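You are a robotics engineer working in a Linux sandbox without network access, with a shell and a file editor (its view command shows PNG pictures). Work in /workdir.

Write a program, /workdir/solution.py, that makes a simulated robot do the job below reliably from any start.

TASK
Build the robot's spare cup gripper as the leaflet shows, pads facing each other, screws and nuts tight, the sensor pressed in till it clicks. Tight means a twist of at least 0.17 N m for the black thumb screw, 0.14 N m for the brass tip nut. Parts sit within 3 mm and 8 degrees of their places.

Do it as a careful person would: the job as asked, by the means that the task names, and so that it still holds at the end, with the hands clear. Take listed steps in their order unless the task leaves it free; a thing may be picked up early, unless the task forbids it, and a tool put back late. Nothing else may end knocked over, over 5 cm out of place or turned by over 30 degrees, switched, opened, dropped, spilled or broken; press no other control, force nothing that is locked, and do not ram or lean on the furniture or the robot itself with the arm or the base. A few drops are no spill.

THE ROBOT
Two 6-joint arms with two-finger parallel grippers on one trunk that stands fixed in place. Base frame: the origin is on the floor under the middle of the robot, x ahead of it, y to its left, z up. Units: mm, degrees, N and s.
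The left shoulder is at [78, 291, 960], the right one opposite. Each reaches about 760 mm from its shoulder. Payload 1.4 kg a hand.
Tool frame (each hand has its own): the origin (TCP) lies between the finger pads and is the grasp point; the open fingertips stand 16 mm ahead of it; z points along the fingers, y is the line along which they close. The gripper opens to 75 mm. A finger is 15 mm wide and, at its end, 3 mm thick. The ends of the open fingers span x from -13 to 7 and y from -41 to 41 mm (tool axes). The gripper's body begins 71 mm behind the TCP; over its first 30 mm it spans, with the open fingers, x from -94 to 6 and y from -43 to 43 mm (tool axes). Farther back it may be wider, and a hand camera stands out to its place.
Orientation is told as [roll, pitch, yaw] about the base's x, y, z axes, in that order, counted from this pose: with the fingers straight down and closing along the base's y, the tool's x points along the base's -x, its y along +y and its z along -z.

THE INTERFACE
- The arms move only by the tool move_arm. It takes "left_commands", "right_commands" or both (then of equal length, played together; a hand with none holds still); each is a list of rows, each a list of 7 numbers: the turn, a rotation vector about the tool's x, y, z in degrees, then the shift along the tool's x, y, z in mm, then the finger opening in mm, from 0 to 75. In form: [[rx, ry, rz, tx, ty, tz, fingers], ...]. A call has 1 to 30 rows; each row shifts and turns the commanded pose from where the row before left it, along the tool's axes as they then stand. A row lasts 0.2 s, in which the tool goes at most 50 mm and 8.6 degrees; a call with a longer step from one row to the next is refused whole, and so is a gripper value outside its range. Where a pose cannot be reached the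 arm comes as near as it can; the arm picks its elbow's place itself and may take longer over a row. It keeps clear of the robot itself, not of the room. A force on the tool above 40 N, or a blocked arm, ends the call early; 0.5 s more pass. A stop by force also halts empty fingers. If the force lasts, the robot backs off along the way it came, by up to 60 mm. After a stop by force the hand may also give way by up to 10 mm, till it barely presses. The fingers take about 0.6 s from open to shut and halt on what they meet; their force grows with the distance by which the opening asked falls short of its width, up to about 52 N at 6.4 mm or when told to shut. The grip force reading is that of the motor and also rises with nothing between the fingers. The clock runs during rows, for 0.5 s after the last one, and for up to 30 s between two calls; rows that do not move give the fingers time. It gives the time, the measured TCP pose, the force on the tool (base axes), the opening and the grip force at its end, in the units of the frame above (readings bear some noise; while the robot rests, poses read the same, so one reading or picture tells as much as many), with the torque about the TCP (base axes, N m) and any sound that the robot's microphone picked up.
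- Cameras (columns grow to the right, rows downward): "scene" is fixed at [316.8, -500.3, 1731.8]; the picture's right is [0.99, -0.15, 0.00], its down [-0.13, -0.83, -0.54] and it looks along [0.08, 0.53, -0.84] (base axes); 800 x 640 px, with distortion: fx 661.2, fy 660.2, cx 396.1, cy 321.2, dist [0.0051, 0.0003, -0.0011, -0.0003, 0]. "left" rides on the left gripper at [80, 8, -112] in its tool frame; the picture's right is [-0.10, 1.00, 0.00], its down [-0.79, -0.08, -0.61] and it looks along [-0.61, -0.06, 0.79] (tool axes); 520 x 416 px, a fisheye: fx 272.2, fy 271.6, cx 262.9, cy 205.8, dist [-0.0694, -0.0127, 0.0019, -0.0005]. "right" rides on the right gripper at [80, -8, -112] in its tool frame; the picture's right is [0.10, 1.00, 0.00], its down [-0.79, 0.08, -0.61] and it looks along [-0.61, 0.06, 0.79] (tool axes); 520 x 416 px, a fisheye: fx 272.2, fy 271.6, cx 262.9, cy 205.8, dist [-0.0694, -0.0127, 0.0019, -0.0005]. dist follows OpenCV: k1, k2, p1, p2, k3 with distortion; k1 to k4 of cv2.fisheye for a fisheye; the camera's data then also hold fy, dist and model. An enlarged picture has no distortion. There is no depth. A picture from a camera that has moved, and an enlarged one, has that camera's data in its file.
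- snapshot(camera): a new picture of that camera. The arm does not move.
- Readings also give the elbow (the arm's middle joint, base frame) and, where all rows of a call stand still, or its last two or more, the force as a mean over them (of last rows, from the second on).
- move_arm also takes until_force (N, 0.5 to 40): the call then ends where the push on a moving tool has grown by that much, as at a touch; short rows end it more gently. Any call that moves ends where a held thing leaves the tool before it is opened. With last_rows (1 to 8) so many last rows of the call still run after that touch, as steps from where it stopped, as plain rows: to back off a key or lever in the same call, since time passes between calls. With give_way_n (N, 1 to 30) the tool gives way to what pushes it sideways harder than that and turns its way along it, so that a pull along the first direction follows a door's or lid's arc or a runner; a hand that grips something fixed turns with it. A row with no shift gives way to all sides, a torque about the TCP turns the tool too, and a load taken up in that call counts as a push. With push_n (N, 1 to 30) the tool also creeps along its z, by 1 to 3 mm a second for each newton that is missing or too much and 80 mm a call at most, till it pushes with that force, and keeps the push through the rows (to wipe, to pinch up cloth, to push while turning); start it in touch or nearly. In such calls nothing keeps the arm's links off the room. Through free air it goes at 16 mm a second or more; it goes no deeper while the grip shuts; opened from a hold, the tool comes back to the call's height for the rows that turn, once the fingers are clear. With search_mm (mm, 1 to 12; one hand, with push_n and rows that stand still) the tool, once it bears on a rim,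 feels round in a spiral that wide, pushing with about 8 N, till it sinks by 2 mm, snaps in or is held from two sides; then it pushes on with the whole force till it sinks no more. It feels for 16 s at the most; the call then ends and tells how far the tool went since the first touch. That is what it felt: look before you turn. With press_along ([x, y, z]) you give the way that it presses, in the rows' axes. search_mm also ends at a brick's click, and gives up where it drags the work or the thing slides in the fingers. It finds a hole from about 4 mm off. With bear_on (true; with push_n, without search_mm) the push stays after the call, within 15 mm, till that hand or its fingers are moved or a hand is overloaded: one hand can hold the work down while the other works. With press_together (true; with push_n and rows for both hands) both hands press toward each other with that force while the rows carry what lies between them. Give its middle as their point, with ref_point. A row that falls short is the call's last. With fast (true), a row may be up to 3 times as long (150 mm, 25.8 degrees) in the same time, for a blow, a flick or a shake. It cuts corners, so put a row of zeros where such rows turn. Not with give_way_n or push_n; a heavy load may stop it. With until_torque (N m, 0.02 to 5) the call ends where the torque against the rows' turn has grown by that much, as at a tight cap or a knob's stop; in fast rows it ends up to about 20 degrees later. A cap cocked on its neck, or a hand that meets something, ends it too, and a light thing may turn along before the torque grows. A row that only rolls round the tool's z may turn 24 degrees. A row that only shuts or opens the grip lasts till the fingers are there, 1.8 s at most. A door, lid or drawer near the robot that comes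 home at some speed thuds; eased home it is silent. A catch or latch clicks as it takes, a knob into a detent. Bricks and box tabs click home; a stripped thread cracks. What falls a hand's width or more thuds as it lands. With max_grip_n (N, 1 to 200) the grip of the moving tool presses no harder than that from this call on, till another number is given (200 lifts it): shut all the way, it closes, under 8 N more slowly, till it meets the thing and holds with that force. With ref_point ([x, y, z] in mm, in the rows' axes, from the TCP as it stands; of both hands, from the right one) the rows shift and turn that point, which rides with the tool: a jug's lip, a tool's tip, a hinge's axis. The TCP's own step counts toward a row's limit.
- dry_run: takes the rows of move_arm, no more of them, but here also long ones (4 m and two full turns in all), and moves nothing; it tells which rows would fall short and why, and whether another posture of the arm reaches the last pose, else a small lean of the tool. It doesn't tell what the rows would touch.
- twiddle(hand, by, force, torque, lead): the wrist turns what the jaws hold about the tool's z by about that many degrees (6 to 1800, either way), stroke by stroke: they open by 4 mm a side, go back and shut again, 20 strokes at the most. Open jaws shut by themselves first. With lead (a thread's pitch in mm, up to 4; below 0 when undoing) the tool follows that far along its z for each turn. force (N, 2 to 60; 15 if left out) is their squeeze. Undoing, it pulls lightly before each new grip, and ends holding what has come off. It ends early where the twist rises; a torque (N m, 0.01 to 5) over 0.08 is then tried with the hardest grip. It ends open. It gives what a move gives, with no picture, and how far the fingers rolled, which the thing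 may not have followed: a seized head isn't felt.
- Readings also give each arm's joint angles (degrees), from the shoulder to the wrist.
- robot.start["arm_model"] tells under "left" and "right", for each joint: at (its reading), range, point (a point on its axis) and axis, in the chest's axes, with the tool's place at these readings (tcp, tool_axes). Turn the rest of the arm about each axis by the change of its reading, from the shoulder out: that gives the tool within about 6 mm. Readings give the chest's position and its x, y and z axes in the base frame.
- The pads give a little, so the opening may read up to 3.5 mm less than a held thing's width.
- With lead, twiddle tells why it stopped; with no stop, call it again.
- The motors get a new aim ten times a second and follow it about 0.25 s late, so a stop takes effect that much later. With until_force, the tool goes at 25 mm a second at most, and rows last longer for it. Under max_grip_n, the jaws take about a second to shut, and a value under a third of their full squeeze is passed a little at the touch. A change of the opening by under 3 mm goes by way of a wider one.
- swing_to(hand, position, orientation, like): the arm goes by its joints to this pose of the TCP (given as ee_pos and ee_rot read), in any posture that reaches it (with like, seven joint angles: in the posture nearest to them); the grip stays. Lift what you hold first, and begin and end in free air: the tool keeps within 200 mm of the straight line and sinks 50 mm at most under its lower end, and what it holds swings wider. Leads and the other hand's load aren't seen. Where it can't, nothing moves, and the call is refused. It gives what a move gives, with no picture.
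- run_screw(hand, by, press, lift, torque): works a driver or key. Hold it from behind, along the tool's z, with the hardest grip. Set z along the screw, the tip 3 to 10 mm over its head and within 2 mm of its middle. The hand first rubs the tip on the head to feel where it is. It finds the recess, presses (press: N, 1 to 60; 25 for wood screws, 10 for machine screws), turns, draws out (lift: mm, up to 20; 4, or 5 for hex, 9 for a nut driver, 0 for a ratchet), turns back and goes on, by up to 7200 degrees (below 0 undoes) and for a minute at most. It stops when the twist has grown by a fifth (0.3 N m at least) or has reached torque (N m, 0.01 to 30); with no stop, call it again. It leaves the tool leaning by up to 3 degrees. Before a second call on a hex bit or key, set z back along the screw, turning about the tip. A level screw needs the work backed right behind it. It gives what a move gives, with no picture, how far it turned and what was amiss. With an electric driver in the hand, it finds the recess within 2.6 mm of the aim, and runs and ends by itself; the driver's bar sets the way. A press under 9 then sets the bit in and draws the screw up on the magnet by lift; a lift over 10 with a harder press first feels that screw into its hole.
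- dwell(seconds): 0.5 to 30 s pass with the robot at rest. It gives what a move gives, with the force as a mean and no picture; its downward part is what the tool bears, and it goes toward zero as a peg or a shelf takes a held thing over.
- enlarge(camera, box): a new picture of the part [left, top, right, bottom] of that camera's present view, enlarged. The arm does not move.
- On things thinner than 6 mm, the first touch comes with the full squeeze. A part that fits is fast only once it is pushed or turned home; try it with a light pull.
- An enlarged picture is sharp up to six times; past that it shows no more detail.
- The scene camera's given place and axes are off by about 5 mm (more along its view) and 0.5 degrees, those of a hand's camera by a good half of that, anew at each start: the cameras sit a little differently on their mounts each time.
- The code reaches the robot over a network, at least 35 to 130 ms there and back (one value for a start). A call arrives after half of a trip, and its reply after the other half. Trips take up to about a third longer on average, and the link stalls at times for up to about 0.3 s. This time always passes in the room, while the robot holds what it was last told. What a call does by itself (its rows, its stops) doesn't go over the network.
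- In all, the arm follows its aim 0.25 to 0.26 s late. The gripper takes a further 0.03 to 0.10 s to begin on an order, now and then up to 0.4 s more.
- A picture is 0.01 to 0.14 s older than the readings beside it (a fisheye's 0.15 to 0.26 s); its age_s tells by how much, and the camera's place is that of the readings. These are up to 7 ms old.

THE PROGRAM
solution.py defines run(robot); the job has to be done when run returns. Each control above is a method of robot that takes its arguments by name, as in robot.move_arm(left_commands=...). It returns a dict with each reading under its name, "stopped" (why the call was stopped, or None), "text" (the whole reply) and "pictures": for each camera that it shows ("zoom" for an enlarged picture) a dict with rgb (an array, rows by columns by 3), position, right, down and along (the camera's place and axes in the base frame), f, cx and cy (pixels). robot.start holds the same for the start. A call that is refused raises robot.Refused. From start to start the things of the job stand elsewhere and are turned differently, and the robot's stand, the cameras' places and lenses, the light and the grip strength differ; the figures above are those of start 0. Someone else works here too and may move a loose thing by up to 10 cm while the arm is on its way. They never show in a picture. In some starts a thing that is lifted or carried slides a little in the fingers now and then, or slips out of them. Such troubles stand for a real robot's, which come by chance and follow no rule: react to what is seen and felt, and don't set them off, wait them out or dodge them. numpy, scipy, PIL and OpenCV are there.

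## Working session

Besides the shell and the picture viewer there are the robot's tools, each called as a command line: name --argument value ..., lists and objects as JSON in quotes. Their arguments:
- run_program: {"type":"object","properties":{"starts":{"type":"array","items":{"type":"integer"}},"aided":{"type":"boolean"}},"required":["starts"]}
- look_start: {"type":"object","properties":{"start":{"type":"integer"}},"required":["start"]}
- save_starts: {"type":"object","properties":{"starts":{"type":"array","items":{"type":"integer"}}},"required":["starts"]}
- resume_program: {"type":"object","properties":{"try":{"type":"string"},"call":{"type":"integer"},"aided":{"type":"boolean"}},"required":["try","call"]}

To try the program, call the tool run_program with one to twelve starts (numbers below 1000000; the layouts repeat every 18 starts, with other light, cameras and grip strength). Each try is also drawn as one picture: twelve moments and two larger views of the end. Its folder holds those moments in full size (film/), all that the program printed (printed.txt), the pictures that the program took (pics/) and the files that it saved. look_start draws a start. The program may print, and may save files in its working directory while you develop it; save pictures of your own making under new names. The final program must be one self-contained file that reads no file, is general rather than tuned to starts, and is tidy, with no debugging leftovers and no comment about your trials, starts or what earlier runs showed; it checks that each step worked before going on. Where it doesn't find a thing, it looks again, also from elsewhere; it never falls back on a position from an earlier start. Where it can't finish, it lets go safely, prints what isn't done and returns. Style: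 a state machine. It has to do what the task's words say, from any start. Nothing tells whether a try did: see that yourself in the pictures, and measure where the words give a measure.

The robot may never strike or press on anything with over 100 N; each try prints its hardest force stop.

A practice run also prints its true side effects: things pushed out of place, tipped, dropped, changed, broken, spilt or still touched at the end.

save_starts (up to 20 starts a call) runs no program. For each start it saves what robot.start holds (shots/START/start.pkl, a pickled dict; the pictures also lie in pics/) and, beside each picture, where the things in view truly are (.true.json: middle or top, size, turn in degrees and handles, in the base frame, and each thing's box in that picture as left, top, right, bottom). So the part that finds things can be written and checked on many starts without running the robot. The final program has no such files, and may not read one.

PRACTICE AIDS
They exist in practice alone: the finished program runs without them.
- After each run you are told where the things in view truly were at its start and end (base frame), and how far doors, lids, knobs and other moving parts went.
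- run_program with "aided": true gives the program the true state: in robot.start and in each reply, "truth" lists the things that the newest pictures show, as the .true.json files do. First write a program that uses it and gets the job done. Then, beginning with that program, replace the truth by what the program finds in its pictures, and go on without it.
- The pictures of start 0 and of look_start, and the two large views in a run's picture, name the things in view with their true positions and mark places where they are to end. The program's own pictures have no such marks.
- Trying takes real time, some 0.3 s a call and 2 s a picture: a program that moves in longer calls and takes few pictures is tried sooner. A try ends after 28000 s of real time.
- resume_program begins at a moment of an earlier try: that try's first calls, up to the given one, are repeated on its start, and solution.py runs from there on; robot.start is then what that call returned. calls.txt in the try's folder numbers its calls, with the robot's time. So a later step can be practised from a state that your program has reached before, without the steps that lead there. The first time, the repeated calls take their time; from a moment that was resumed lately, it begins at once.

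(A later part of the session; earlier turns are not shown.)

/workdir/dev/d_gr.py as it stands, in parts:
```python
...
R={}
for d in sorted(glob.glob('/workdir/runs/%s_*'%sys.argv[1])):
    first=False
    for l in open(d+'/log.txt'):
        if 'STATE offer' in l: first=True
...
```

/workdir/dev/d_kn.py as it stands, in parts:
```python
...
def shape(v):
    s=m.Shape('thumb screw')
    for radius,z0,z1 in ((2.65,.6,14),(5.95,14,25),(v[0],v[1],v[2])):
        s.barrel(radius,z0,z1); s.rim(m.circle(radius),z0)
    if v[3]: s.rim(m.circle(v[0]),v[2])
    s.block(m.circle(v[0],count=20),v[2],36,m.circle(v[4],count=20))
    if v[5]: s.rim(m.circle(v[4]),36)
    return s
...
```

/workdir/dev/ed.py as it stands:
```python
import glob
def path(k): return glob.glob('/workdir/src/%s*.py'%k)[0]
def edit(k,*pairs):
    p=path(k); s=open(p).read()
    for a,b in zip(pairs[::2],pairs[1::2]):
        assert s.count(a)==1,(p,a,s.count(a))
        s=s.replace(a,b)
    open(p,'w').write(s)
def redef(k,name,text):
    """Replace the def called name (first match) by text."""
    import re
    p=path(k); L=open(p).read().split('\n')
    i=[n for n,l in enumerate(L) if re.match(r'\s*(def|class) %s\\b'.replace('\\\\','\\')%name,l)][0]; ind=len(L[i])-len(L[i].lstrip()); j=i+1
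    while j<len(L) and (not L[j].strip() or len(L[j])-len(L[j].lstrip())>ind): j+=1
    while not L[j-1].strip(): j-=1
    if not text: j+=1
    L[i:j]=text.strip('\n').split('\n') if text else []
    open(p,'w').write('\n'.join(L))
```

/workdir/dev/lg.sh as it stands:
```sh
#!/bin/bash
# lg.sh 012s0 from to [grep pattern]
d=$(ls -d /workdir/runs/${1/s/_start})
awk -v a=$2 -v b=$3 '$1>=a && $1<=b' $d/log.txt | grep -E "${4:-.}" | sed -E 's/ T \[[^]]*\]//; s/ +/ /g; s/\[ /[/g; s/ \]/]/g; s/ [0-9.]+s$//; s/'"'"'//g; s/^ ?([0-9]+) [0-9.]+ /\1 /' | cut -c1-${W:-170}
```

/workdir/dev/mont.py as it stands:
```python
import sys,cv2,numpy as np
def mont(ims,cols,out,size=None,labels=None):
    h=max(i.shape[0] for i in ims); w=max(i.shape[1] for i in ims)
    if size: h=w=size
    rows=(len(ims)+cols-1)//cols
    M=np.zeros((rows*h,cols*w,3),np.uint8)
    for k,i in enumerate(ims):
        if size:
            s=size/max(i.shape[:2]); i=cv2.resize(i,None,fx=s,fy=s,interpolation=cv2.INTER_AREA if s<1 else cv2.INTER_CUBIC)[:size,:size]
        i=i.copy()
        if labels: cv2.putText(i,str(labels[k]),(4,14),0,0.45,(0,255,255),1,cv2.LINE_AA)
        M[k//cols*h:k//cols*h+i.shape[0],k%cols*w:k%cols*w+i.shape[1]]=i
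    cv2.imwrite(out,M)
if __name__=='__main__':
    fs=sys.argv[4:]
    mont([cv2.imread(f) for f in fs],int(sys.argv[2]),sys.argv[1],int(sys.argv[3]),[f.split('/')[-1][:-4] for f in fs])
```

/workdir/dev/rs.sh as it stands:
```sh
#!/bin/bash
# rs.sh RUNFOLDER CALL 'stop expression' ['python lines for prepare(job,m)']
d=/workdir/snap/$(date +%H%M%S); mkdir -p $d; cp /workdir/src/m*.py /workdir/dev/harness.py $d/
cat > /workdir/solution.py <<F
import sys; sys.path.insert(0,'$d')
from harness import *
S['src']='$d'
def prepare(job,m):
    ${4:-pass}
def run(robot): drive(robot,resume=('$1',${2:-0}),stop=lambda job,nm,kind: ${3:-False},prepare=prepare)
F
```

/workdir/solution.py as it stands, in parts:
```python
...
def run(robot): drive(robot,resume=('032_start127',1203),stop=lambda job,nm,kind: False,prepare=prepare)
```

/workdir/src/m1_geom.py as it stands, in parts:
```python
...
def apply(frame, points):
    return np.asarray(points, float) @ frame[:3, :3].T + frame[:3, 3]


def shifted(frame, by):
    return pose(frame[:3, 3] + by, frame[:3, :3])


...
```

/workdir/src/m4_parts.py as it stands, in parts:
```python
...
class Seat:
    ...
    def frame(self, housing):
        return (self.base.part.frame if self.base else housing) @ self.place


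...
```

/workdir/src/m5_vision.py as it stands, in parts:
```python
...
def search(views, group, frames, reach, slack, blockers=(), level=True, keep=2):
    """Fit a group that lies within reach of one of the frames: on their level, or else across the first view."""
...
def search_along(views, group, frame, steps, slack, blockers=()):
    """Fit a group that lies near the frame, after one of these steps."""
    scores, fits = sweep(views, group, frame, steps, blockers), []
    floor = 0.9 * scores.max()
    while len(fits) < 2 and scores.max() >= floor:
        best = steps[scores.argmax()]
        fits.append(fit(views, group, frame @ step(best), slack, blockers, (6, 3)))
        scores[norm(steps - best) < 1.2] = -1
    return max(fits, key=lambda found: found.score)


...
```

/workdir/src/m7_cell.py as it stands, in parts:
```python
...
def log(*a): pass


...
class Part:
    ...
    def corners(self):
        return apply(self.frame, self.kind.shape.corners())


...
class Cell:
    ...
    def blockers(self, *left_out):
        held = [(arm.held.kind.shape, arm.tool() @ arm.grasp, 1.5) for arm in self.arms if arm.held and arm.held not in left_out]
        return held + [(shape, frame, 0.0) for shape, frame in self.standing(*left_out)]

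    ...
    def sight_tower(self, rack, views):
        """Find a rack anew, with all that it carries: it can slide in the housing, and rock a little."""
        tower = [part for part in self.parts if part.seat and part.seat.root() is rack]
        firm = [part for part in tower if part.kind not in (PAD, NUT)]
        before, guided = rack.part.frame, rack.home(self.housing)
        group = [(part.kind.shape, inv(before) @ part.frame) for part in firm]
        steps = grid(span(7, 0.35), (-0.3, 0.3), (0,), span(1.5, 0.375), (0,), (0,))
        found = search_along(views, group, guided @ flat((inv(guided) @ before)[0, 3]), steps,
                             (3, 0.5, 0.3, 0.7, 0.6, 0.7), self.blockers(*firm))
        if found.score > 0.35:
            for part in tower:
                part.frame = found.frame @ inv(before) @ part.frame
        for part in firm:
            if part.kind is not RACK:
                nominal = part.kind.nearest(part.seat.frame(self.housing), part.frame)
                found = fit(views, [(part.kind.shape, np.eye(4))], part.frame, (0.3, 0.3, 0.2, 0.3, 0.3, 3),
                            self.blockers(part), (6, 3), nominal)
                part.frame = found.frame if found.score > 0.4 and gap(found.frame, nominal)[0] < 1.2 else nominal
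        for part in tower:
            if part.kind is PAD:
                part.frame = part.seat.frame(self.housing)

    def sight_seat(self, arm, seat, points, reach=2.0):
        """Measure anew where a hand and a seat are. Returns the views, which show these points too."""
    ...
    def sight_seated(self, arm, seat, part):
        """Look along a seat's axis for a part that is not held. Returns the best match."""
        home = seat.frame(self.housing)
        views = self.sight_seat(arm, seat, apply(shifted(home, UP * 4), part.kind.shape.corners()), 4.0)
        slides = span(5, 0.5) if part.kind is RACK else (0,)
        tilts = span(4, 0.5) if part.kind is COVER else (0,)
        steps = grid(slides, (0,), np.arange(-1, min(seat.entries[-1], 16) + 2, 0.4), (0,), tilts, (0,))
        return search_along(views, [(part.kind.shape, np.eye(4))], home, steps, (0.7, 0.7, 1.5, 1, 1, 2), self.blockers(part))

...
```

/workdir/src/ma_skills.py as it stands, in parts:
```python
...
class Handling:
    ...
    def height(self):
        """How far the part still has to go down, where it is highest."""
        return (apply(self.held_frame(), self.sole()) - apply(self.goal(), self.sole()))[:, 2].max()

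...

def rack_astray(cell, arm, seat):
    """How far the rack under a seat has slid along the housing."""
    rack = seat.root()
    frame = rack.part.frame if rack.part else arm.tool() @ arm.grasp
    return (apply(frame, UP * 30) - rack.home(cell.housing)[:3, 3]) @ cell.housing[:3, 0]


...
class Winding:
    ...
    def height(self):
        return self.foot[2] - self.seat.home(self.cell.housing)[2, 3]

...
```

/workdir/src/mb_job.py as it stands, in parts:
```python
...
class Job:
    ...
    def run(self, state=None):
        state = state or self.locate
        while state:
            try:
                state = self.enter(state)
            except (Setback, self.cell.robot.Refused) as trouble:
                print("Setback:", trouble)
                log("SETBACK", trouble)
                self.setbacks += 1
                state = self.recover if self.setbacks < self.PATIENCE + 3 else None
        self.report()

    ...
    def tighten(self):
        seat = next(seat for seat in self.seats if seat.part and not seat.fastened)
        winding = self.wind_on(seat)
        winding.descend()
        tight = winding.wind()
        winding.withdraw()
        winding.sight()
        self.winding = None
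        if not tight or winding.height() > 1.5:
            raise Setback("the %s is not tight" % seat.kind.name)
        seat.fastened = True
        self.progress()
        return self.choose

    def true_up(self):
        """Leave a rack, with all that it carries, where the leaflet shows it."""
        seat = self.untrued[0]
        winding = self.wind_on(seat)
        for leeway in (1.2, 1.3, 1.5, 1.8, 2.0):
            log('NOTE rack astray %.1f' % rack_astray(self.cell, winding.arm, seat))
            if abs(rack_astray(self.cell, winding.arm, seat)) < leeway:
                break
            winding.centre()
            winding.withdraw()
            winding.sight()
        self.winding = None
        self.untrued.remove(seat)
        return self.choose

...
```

resume_program --try "032_start127" --call 1203

```text
start 127: the program ran to its end; ended at 1817 s after 203 calls; force stops 0; side effects: none; picture: runs/037_start127/film.png
truly, at the start (base frame, mm): brass pinion middle [460.0, 443.0, 745.0], turned 81.0 degrees; blue cover middle [345.0, 411.0, 755.0], turned -93.0 degrees; jaw rack middle [593.0, 238.0, 786.0], turned -165.0 degrees; steel dowel middle [334.0, 27.0, 759.0], turned -90.0 degrees; white finger middle [453.0, 350.0, 768.0], turned 175.0 degrees; orange pad middle [505.0, -134.0, 762.0], turned 155.0 degrees; grey tip plate middle [505.0, 470.0, 744.0], turned -117.0 degrees; jaw rack middle [356.0, 181.0, 786.0], turned -178.0 degrees; steel dowel middle [334.0, -23.0, 759.0], turned -90.0 degrees; white finger middle [558.0, -218.0, 768.0], turned 82.0 degrees; orange pad middle [419.0, -228.0, 762.0], turned 96.0 degrees; grey tip plate middle [558.0, -45.0, 744.0], turned 155.0 degrees; cup sensor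 middle [462.0, -280.0, 750.0], turned -56.0 degrees; black thumb screw middle [491.0, -75.0, 758.0], turned -46.0 degrees; brass tip nut middle [470.0, 28.0, 747.0], turned 33.0 degrees; black thumb screw middle [355.0, 133.0, 758.0], turned -96.0 degrees
truly, at the end (base frame, mm): blue cover middle [480.0, 201.0, 813.0], turned -90.0 degrees; jaw rack middle [475.0, 178.0, 846.0], turned -91.0 degrees; steel dowel middle [497.0, 286.0, 813.0], turned 32.0 degrees; white finger middle [480.0, 255.0, 846.0], turned 90.0 degrees; orange pad middle [480.0, 241.0, 850.0], turned 90.0 degrees; grey tip plate middle [480.0, 147.0, 878.0], turned -91.0 degrees; jaw rack middle [485.0, 223.0, 846.0], turned 90.0 degrees; steel dowel middle [463.0, 114.0, 813.0], turned -119.0 degrees; white finger middle [480.0, 146.0, 846.0], turned -91.0 degrees; orange pad middle [480.0, 160.0, 850.0], turned -91.0 degrees; grey tip plate middle [480.0, 254.0, 878.0], turned 89.0 degrees; cup sensor middle [480.0, 201.0, 820.0], turned 35.0 degrees; black thumb screw middle [480.0, 98.0, 820.0], turned -41.0 degrees; brass tip nut middle [480.0, 258.0, 890.0], turned 49.0 degrees; black thumb screw middle [480.0, 302.0, 820.0], turned -18.0 degrees; brass tip nut middle [480.0, 142.0, 890.0], turned -154.0 degrees
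seated 17 real 366 cpu 34
```

```bash
cd /workdir; W=125 dev/lg.sh 037s127 1203 1500 "WIND.*True|WIND 2?[0-9] |HEIGHT|DIP|centre |NOTE|SEATED|SETBACK|PRINT|STROKES" | sed -E 's/(\.[0-9]{2})[0-9]+/\1/g'; ls runs/037_start127/film | tail -4
```

```text
1203 STROKES left 9.65 210.0
1207 HEIGHT 7.8 [0.18 2.03 6.7 -1.81 -0.61 0.75] 0.22
1224 HEIGHT 5.5 [1.89 0.45 6.71 -0.41 0.76 0.22] 0.55
1241 HEIGHT 4.5 [-2.25 -0.13 -0.45 -0.29 1.41 -0.47] 0.44
1248 WIND 79 36 0.0 [0.06 -0.01 -0.18] [2.5 0.2 3.8] 21.6 True
1252 HEIGHT 0.0 [3.37 0.5 -1.05 -0.43 0.2 -1.34] 0.2
1255 WIND 25 36 -0.1 [0.08 -0.04 0.36] [-0.2 0.2 0.3] 21.6 False
1259 HEIGHT 0.0 [0.27 -0.53 2.07 1.07 0.23 1.59] 0.55
1261 WIND 25 36 2.0 [0.06 -0.05 0.33] [-1.5 0.2 3.] 21.4 False
1265 HEIGHT 1.9 [0.24 -0.12 1.62 0.66 -0.52 -0.79] 0.51
1287 DIP 0 6 [-0.17 0.03 7.07 -0.15 -1.97 0.21] [-0.3 -0.2 4.4]
1290 DIP 0 6.3 [-0.19 0.07 7.13 0.05 -1.43 0.26] [-1.6 0.9 1.7]
1295 SEATED tip nut 0.4 [2.37 -1.22 6.07 0.64 0.16 0.02] 73
1295 STROKES left 10.06 180.0
1300 HEIGHT 6.2 [-0.54 -0.27 6.96 0.54 -0.41 0.16] 0.51
1318 HEIGHT 5.1 [-0.54 -0.48 5.16 0.37 -2.01 0.77] 0.59
1333 HEIGHT 3.3 [-0.65 -0.09 3.53 -0.19 -1.52 -0.27] 0.59
1347 HEIGHT 1.7 [1.12 -0.06 0.03 -0.2 -1.36 -0.37] 0.55
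1349 WIND 24 36 0.1 [-0.02 -0.03 -0.18] [-1.3 1.1 0.] 21.4 True
1353 HEIGHT 0.1 [0.14 0.44 1.46 -0.64 0.03 -1.99] 0.56
1356 WIND 24 36 1.5 [0.12 0.11 0.41] [2.8 -1.7 5.5] 21.7 False
1360 HEIGHT 1.4 [0.36 -0.57 0.47 -1.43 0.21 1.69] 0.53
1361 WIND 24 36 0.7 [0.13 0.04 0.41] [-0.2 -0.7 3.7] 21.6 False
1365 HEIGHT 0.6 [-0.02 0.06 1.16 -0.69 -0.05 0.47] 0.51
1365 STROKES left 10.26 210.0
1369 HEIGHT 1.1 [-0.76 -0.02 1.26 -0.23 -1.27 0.] 0.55
1369 NOTE rack astray -0.7
1369 STROKES left 9.75 210.0
1372 HEIGHT 1.2 [0.74 0.61 1.04 0.1 0.83 -0.17] 0.53
1372 NOTE rack astray 2.5
1378 l 2 set_jaws<centre [475.5 257. 903.7] F [-0.5 0.3 0.7] op 22.2 13.3 {max_grip_n: 12} 
1378 centre 2.45
1379 l 5 centre_rack<centre [475.4 255.6 903.7] F [2.7 0. -0.3] op 22.2 13.1 
1381 HEIGHT 1.1 [0.71 0.87 1.55 -0.72 2.35 0.22] 0.65
1381 centre 1.55
1382 l 4 centre_rack<centre [475.1 254.5 903.6] F [3.8 -0.1 0.] op 22.2 13.6 
1384 HEIGHT 1.5 [-1.05 0.61 -0.38 -0.05 -0.12 0.17] 0.47
1384 centre 1.36
1385 l 4 centre_rack<centre [475.2 253.2 903.8] F [2.3 0. 0.1] op 22.2 12.9 
1387 HEIGHT 0.0 [0.17 0.76 0.92 -0.52 1.82 0.16] 0.62
1387 centre -0.13
1392 HEIGHT 1.0 [0.36 0.2 0.07 0.45 -0.72 0.23] 0.36
1392 NOTE rack astray 1.5
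1397 l 2 set_jaws<centre [476. 254.8 899.7] F [-3.3 1. 1.2] op 22.2 12.2 {max_grip_n: 12} 
1397 centre 1.48
1398 l 4 centre_rack<centre [476.5 253.9 899.6] F [-2.5 0. -0.1] op 22.2 11.9 
1400 HEIGHT -0.2 [0.14 0.75 0.95 -0.41 2.77 -0.17] 0.62
1400 centre -0.76
1405 HEIGHT 1.0 [0.39 0.32 0.76 0.16 0.86 0.12] 0.49
1405 NOTE rack astray -0.9
1406 PRINT The gripper is built.
08_1761s.png
09_1761s.png
10_1817s.png
11_1817s.png
```

View /workdir/runs/037_start127/film.png

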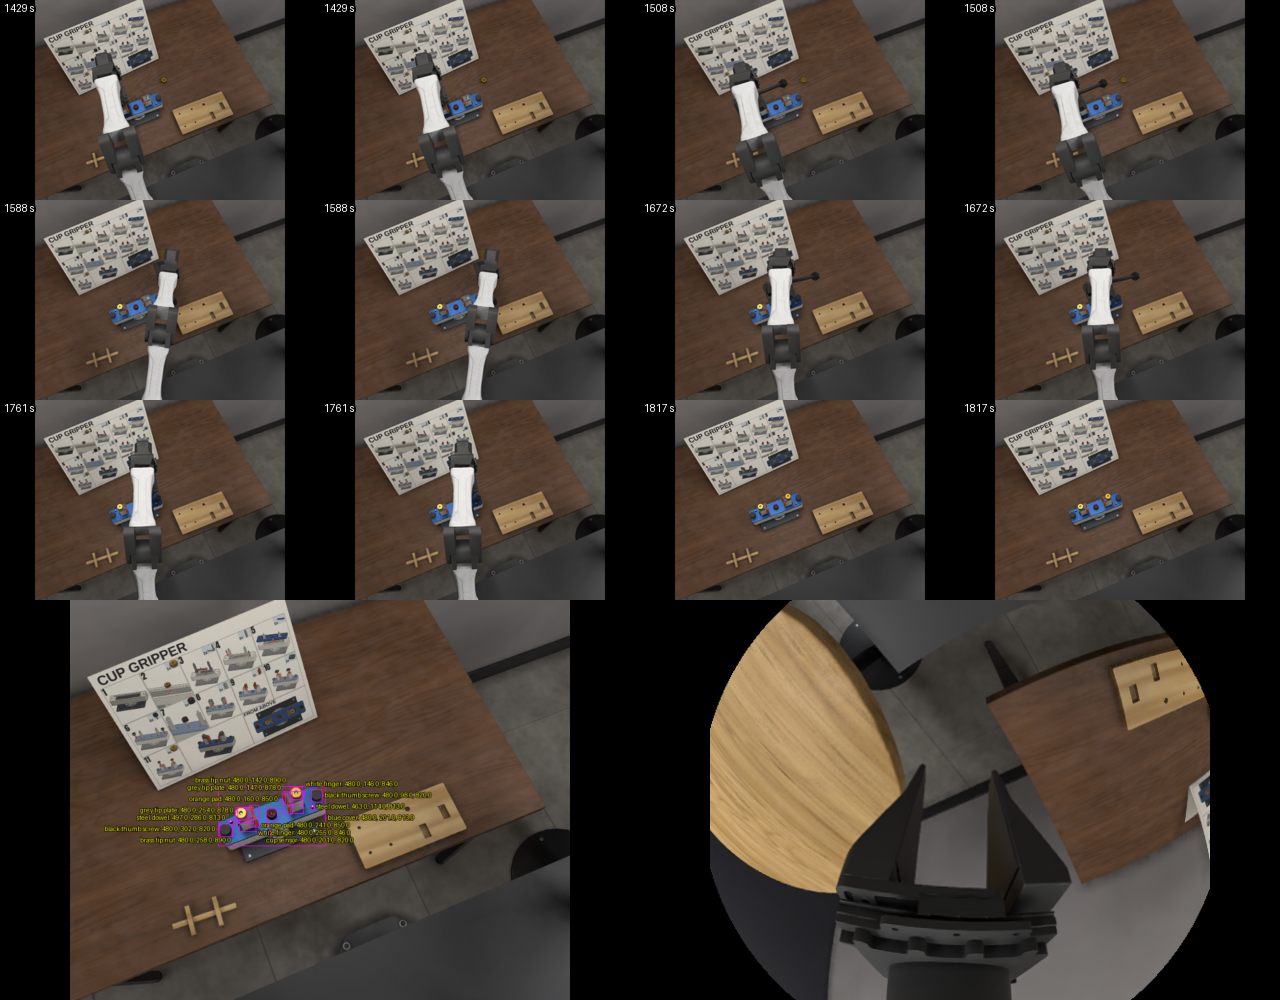

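```bash
cd /workdir; python dev/sf.py 037s127 4 330 1206 1223 1240 1251 1258 1264 1371 1391; for n in 1207 1224 1241 1252; do W=140 dev/lg.sh 037s127 $n $n fit; done
```

```text
1207 fit housing sight_work<sight_seat [(l, 1206)] score 0.82 n 313 d [0.43 0.25 -0.33 -0.05 0.01 0.01]
1207 fit jaw rack search_along<sight_tower [(l, 1206), (s, 1207)] score 0.72 n 98 d [-0.05 1.16 0.07 0.75 0.01 -0.46]
1207 fit finger sight_tower<sight_seat [(l, 1206), (s, 1207)] score 0.00 n 0 d [0. 0. 0. 0. 0. 0.]
1207 fit tip plate sight_tower<sight_seat [(l, 1206), (s, 1207)] score 0.81 n 98 d [-0.05 0.07 -0.01 0.26 0.27 -0.18]
1207 fit tip nut search_along<sight_seated [(l, 1206), (s, 1207)] score 0.20 n 99 d [-0.27 -0.1 -0.24 -0.36 -0.01 -0.02]
1207 fit tip nut search_along<sight_seated [(l, 1206), (s, 1207)] score 0.22 n 99 d [-0.34 0.06 0.55 -0.26 -0.01 0.01]
1224 fit housing sight_work<sight_seat [(l, 1223)] score 0.82 n 310 d [-1.09 -1.54 -0.48 -0.17 -0.02 -0.18]
1224 fit jaw rack search_along<sight_tower [(l, 1223), (s, 1224)] score 0.71 n 98 d [-0.03 1.13 0.16 0.74 0.11 -0.92]
1224 fit finger sight_tower<sight_seat [(l, 1223), (s, 1224)] score 0.00 n 0 d [0. 0. 0. 0. 0. 0.]
1224 fit tip plate sight_tower<sight_seat [(l, 1223), (s, 1224)] score 0.75 n 102 d [0.04 0. 0.03 0.03 -0.03 -0.32]
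1224 fit tip nut search_along<sight_seated [(l, 1223), (s, 1224)] score 0.55 n 104 d [1.19 0.28 0.19 0.77 0.87 -0.23]
1224 fit tip nut search_along<sight_seated [(l, 1223), (s, 1224)] score 0.54 n 104 d [1.19 0.18 -0.91 0.78 0.77 -0.16]
1241 fit housing sight_work<sight_seat [(l, 1240)] score 0.80 n 311 d [0.26 0.79 0.32 0.02 -0.02 0.1]
1241 fit jaw rack search_along<sight_tower [(l, 1240), (s, 1241)] score 0.50 n 141 d [-0.1 -0.19 0.11 0.08 0.08 -0.41]
1241 fit finger sight_tower<sight_seat [(l, 1240), (s, 1241)] score 0.00 n 0 d [0. 0. 0. 0. 0. 0.]
1241 fit tip plate sight_tower<sight_seat [(l, 1240), (s, 1241)] score 0.72 n 100 d [0.05 -0.1 -0.03 -0.29 -0.01 -0.37]
1241 fit tip nut search_along<sight_seated [(l, 1240), (s, 1241)] score 0.44 n 103 d [-0.23 -0.48 0.12 0.75 0.22 0.05]
1252 fit housing sight_work<sight_seat [(l, 1251)] score 0.83 n 206 d [0.34 0.01 0.88 0.01 0.03 -0.03]
1252 fit jaw rack search_along<sight_tower [(l, 1251), (s, 1252)] score 0.78 n 132 d [-0.13 0.01 -0.11 -0.07 -0.03 0.96]
1252 fit finger sight_tower<sight_seat [(l, 1251), (s, 1252)] score 0.90 n 70 d [-0.03 0.11 0.03 0.2 0.05 0.31]
1252 fit tip plate sight_tower<sight_seat [(l, 1251), (s, 1252)] score 0.79 n 62 d [0.04 0.1 0.02 0.07 -0.15 0.4]
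1252 fit tip nut search_along<sight_seated [(l, 1251), (s, 1252)] score 0.19 n 106 d [-0.16 -0.2 0.51 0.17 -0.35 -0.05]
1252 fit tip nut search_along<sight_seated [(l, 1251), (s, 1252)] score 0.20 n 97 d [-0.17 -0.02 -0.28 0.07 -0.05 0.03]
```

View /workdir/view/m.png

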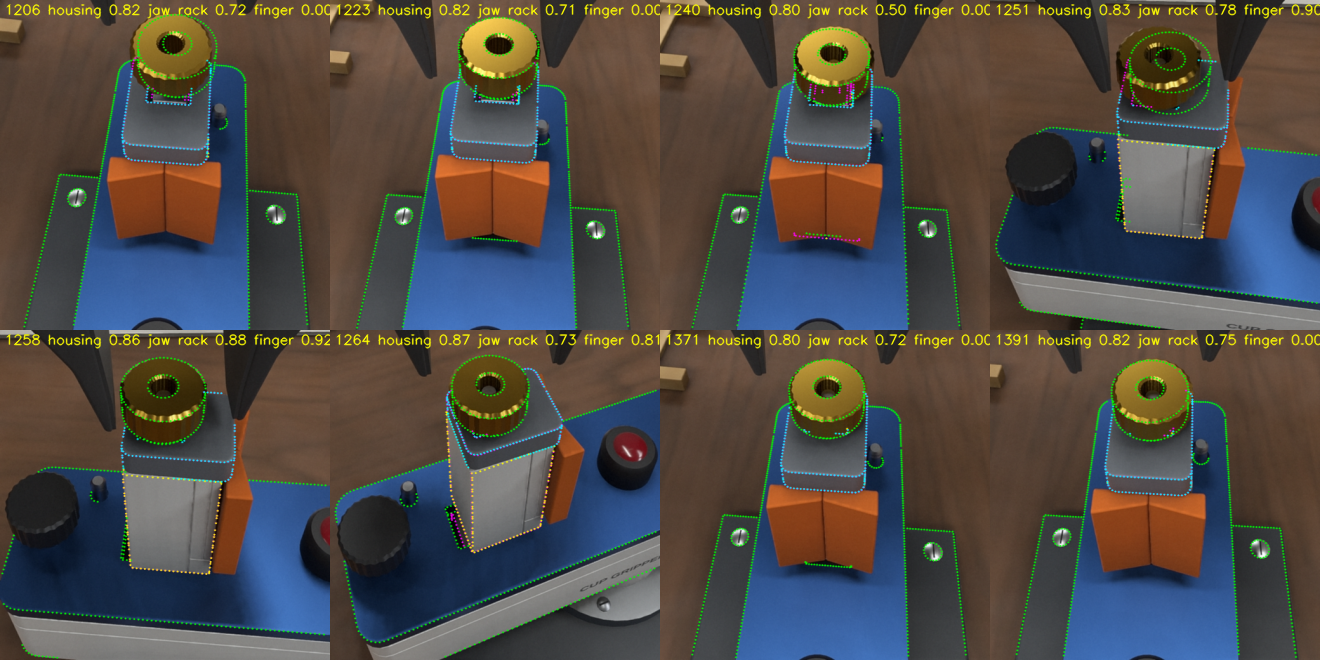

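```bash
cd /workdir/dev; cat > e1.py <<'E'
from ed import *
edit('m7','''        home = seat.frame(self.housing)
        views = self.sight_seat(arm, seat, apply(shifted(home, UP * 4), part.kind.shape.corners()), 4.0)
''','''        views = self.sight_seat(arm, seat, apply(seat.frame(self.housing), part.kind.shape.corners()) + UP * 4, 4.0)
''',
'''        return search_along(views, [(part.kind.shape, np.eye(4))], home, steps, (0.7, 0.7, 1.5, 1, 1, 2), self.blockers(part))''',
'''        slack = np.maximum((0.6, 0.6, 0, 1, 1, 2), np.ptp(steps, axis=0))
        return search_along(views, [(part.kind.shape, np.eye(4))], seat.frame(self.housing), steps, slack, self.blockers(part))''',
'(3, 0.5, 0.3, 0.7, 0.6, 0.7)','(8, 0.5, 0.3, 0.7, 0.6, 0.7)')
edit('m5','''slack, blockers, (6, 3)))
''','''slack, blockers, (6, 3), frame))
''')
edit('ma','def rack_astray(cell, arm, seat):','def rack_astray(cell, arm, seat, height=30):','UP * 30) - rack','UP * height) - rack',
'"""How far the rack under a seat has slid along the housing."""','"""How far the post of the rack under a seat has slid along the housing, at this height."""')
edit('mb','rack_astray(self.cell, winding.arm, seat))\n','rack_astray(self.cell, winding.arm, seat, 60))\n','winding.arm, seat)) < leeway','winding.arm, seat, 60)) < leeway','winding.height() > 1.5','winding.height() > 2.2')
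E
python e1.py; grep -n "steps = grid(span(7" ../src/m7_cell.py; cat > summ.py <<'E'
"""summ.py 032 [starts]: one compact story per run."""
import sys,glob,re
for d in sorted(glob.glob('/workdir/runs/%s_*'%sys.argv[1])):
    if sys.argv[2:] and d.split('start')[1] not in sys.argv[2:]: continue
    out=[]; dips=0; winds=0; last=''; cen=0
    for l in open(d+'/log.txt'):
        w=l.split()
        if 'Error' in l: out.append('ERROR '+l.strip()[:90])
        if len(w)<3 or not w[0].isdigit(): continue
        last=w[0]+'@'+w[1]
        if w[2] in('PLAN','SETBACK','SEATED','STROKES','PRINT'):
            if dips: out.append('+%d'%dips)
            if winds: out.append('w%d'%winds)
            if cen>3: out.append('c%d'%cen)
            dips=winds=cen=0
        if w[2]=='PLAN':
            mm=re.match(r'.*PLAN (.*) (left|right) cost (\S+) lean \[(.*), (.*)\] (\w+)',l)
            out.append('| %s %s%s %s%s'%(w[0],{'seat':'','relay':'*','rough':'**'}.get(mm[6],mm[6]+' '),mm[1].split()[-1],mm[2][0],mm[4]+('' if abs(int(mm[4])-int(mm[5]))<3 else '/'+mm[5])))
        if w[2]=='DIP': dips=int(w[3])
        if w[2]=='WIND': winds+=1
        if w[2]=='centre': cen+=1
        if w[2]=='STATE' and w[3]=='retake': out.append('RETAKE@'+w[0])
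        if w[2]=='SETBACK': out.append('!!%s %s!!'%(w[0],re.sub(r'stopped in row.*?\):','',' '.join(w[3:]).replace('the ',''))[:60]))
        if w[2]=='NOTE': out.append('(%s)'%(' '.join(w[3:]).replace('rack astray ','')[:70]))
        if w[2]=='PRINT' and w[3]!='Setback:': out.append(' '.join(w[3:])[:40].upper())
        if w[2]=='SEATED':
            mm=re.match(r'.*SEATED .*? ([\d.]+) \[(.*)\]',l); v=[float(x) for x in mm[2].split()]
            if w[4] in('screw','nut'): v[2]-=6.8
            if float(mm[1])<0.42 or max(map(abs,v[:3]))>1.8: out.append('?%s%s'%(mm[1],[round(x,1) for x in v[:3]]))
        if 'heard' in l and 'snap' not in l: out.append('<%s %s>'%(w[0],l.split('heard')[1].split()[1]))
        if re.search('force on the|blocked|out of reach',l) and w[2]!='SETBACK' and w[2]!='PRINT': out.append('<%s %s>'%(w[0],re.search('force on the|blocked|out of reach',l)[0].split()[0]))
    print('==',d.split('start')[1],'L%d'%(int(d.split('start')[1])%18),last,' '.join(out))
E
cd ..; dev/rs.sh none 0 "time.time()-S['t0']>3600"
```

```text
250:        steps = grid(span(7, 0.35), (-0.3, 0.3), (0,), span(1.5, 0.375), (0,), (0,))
```

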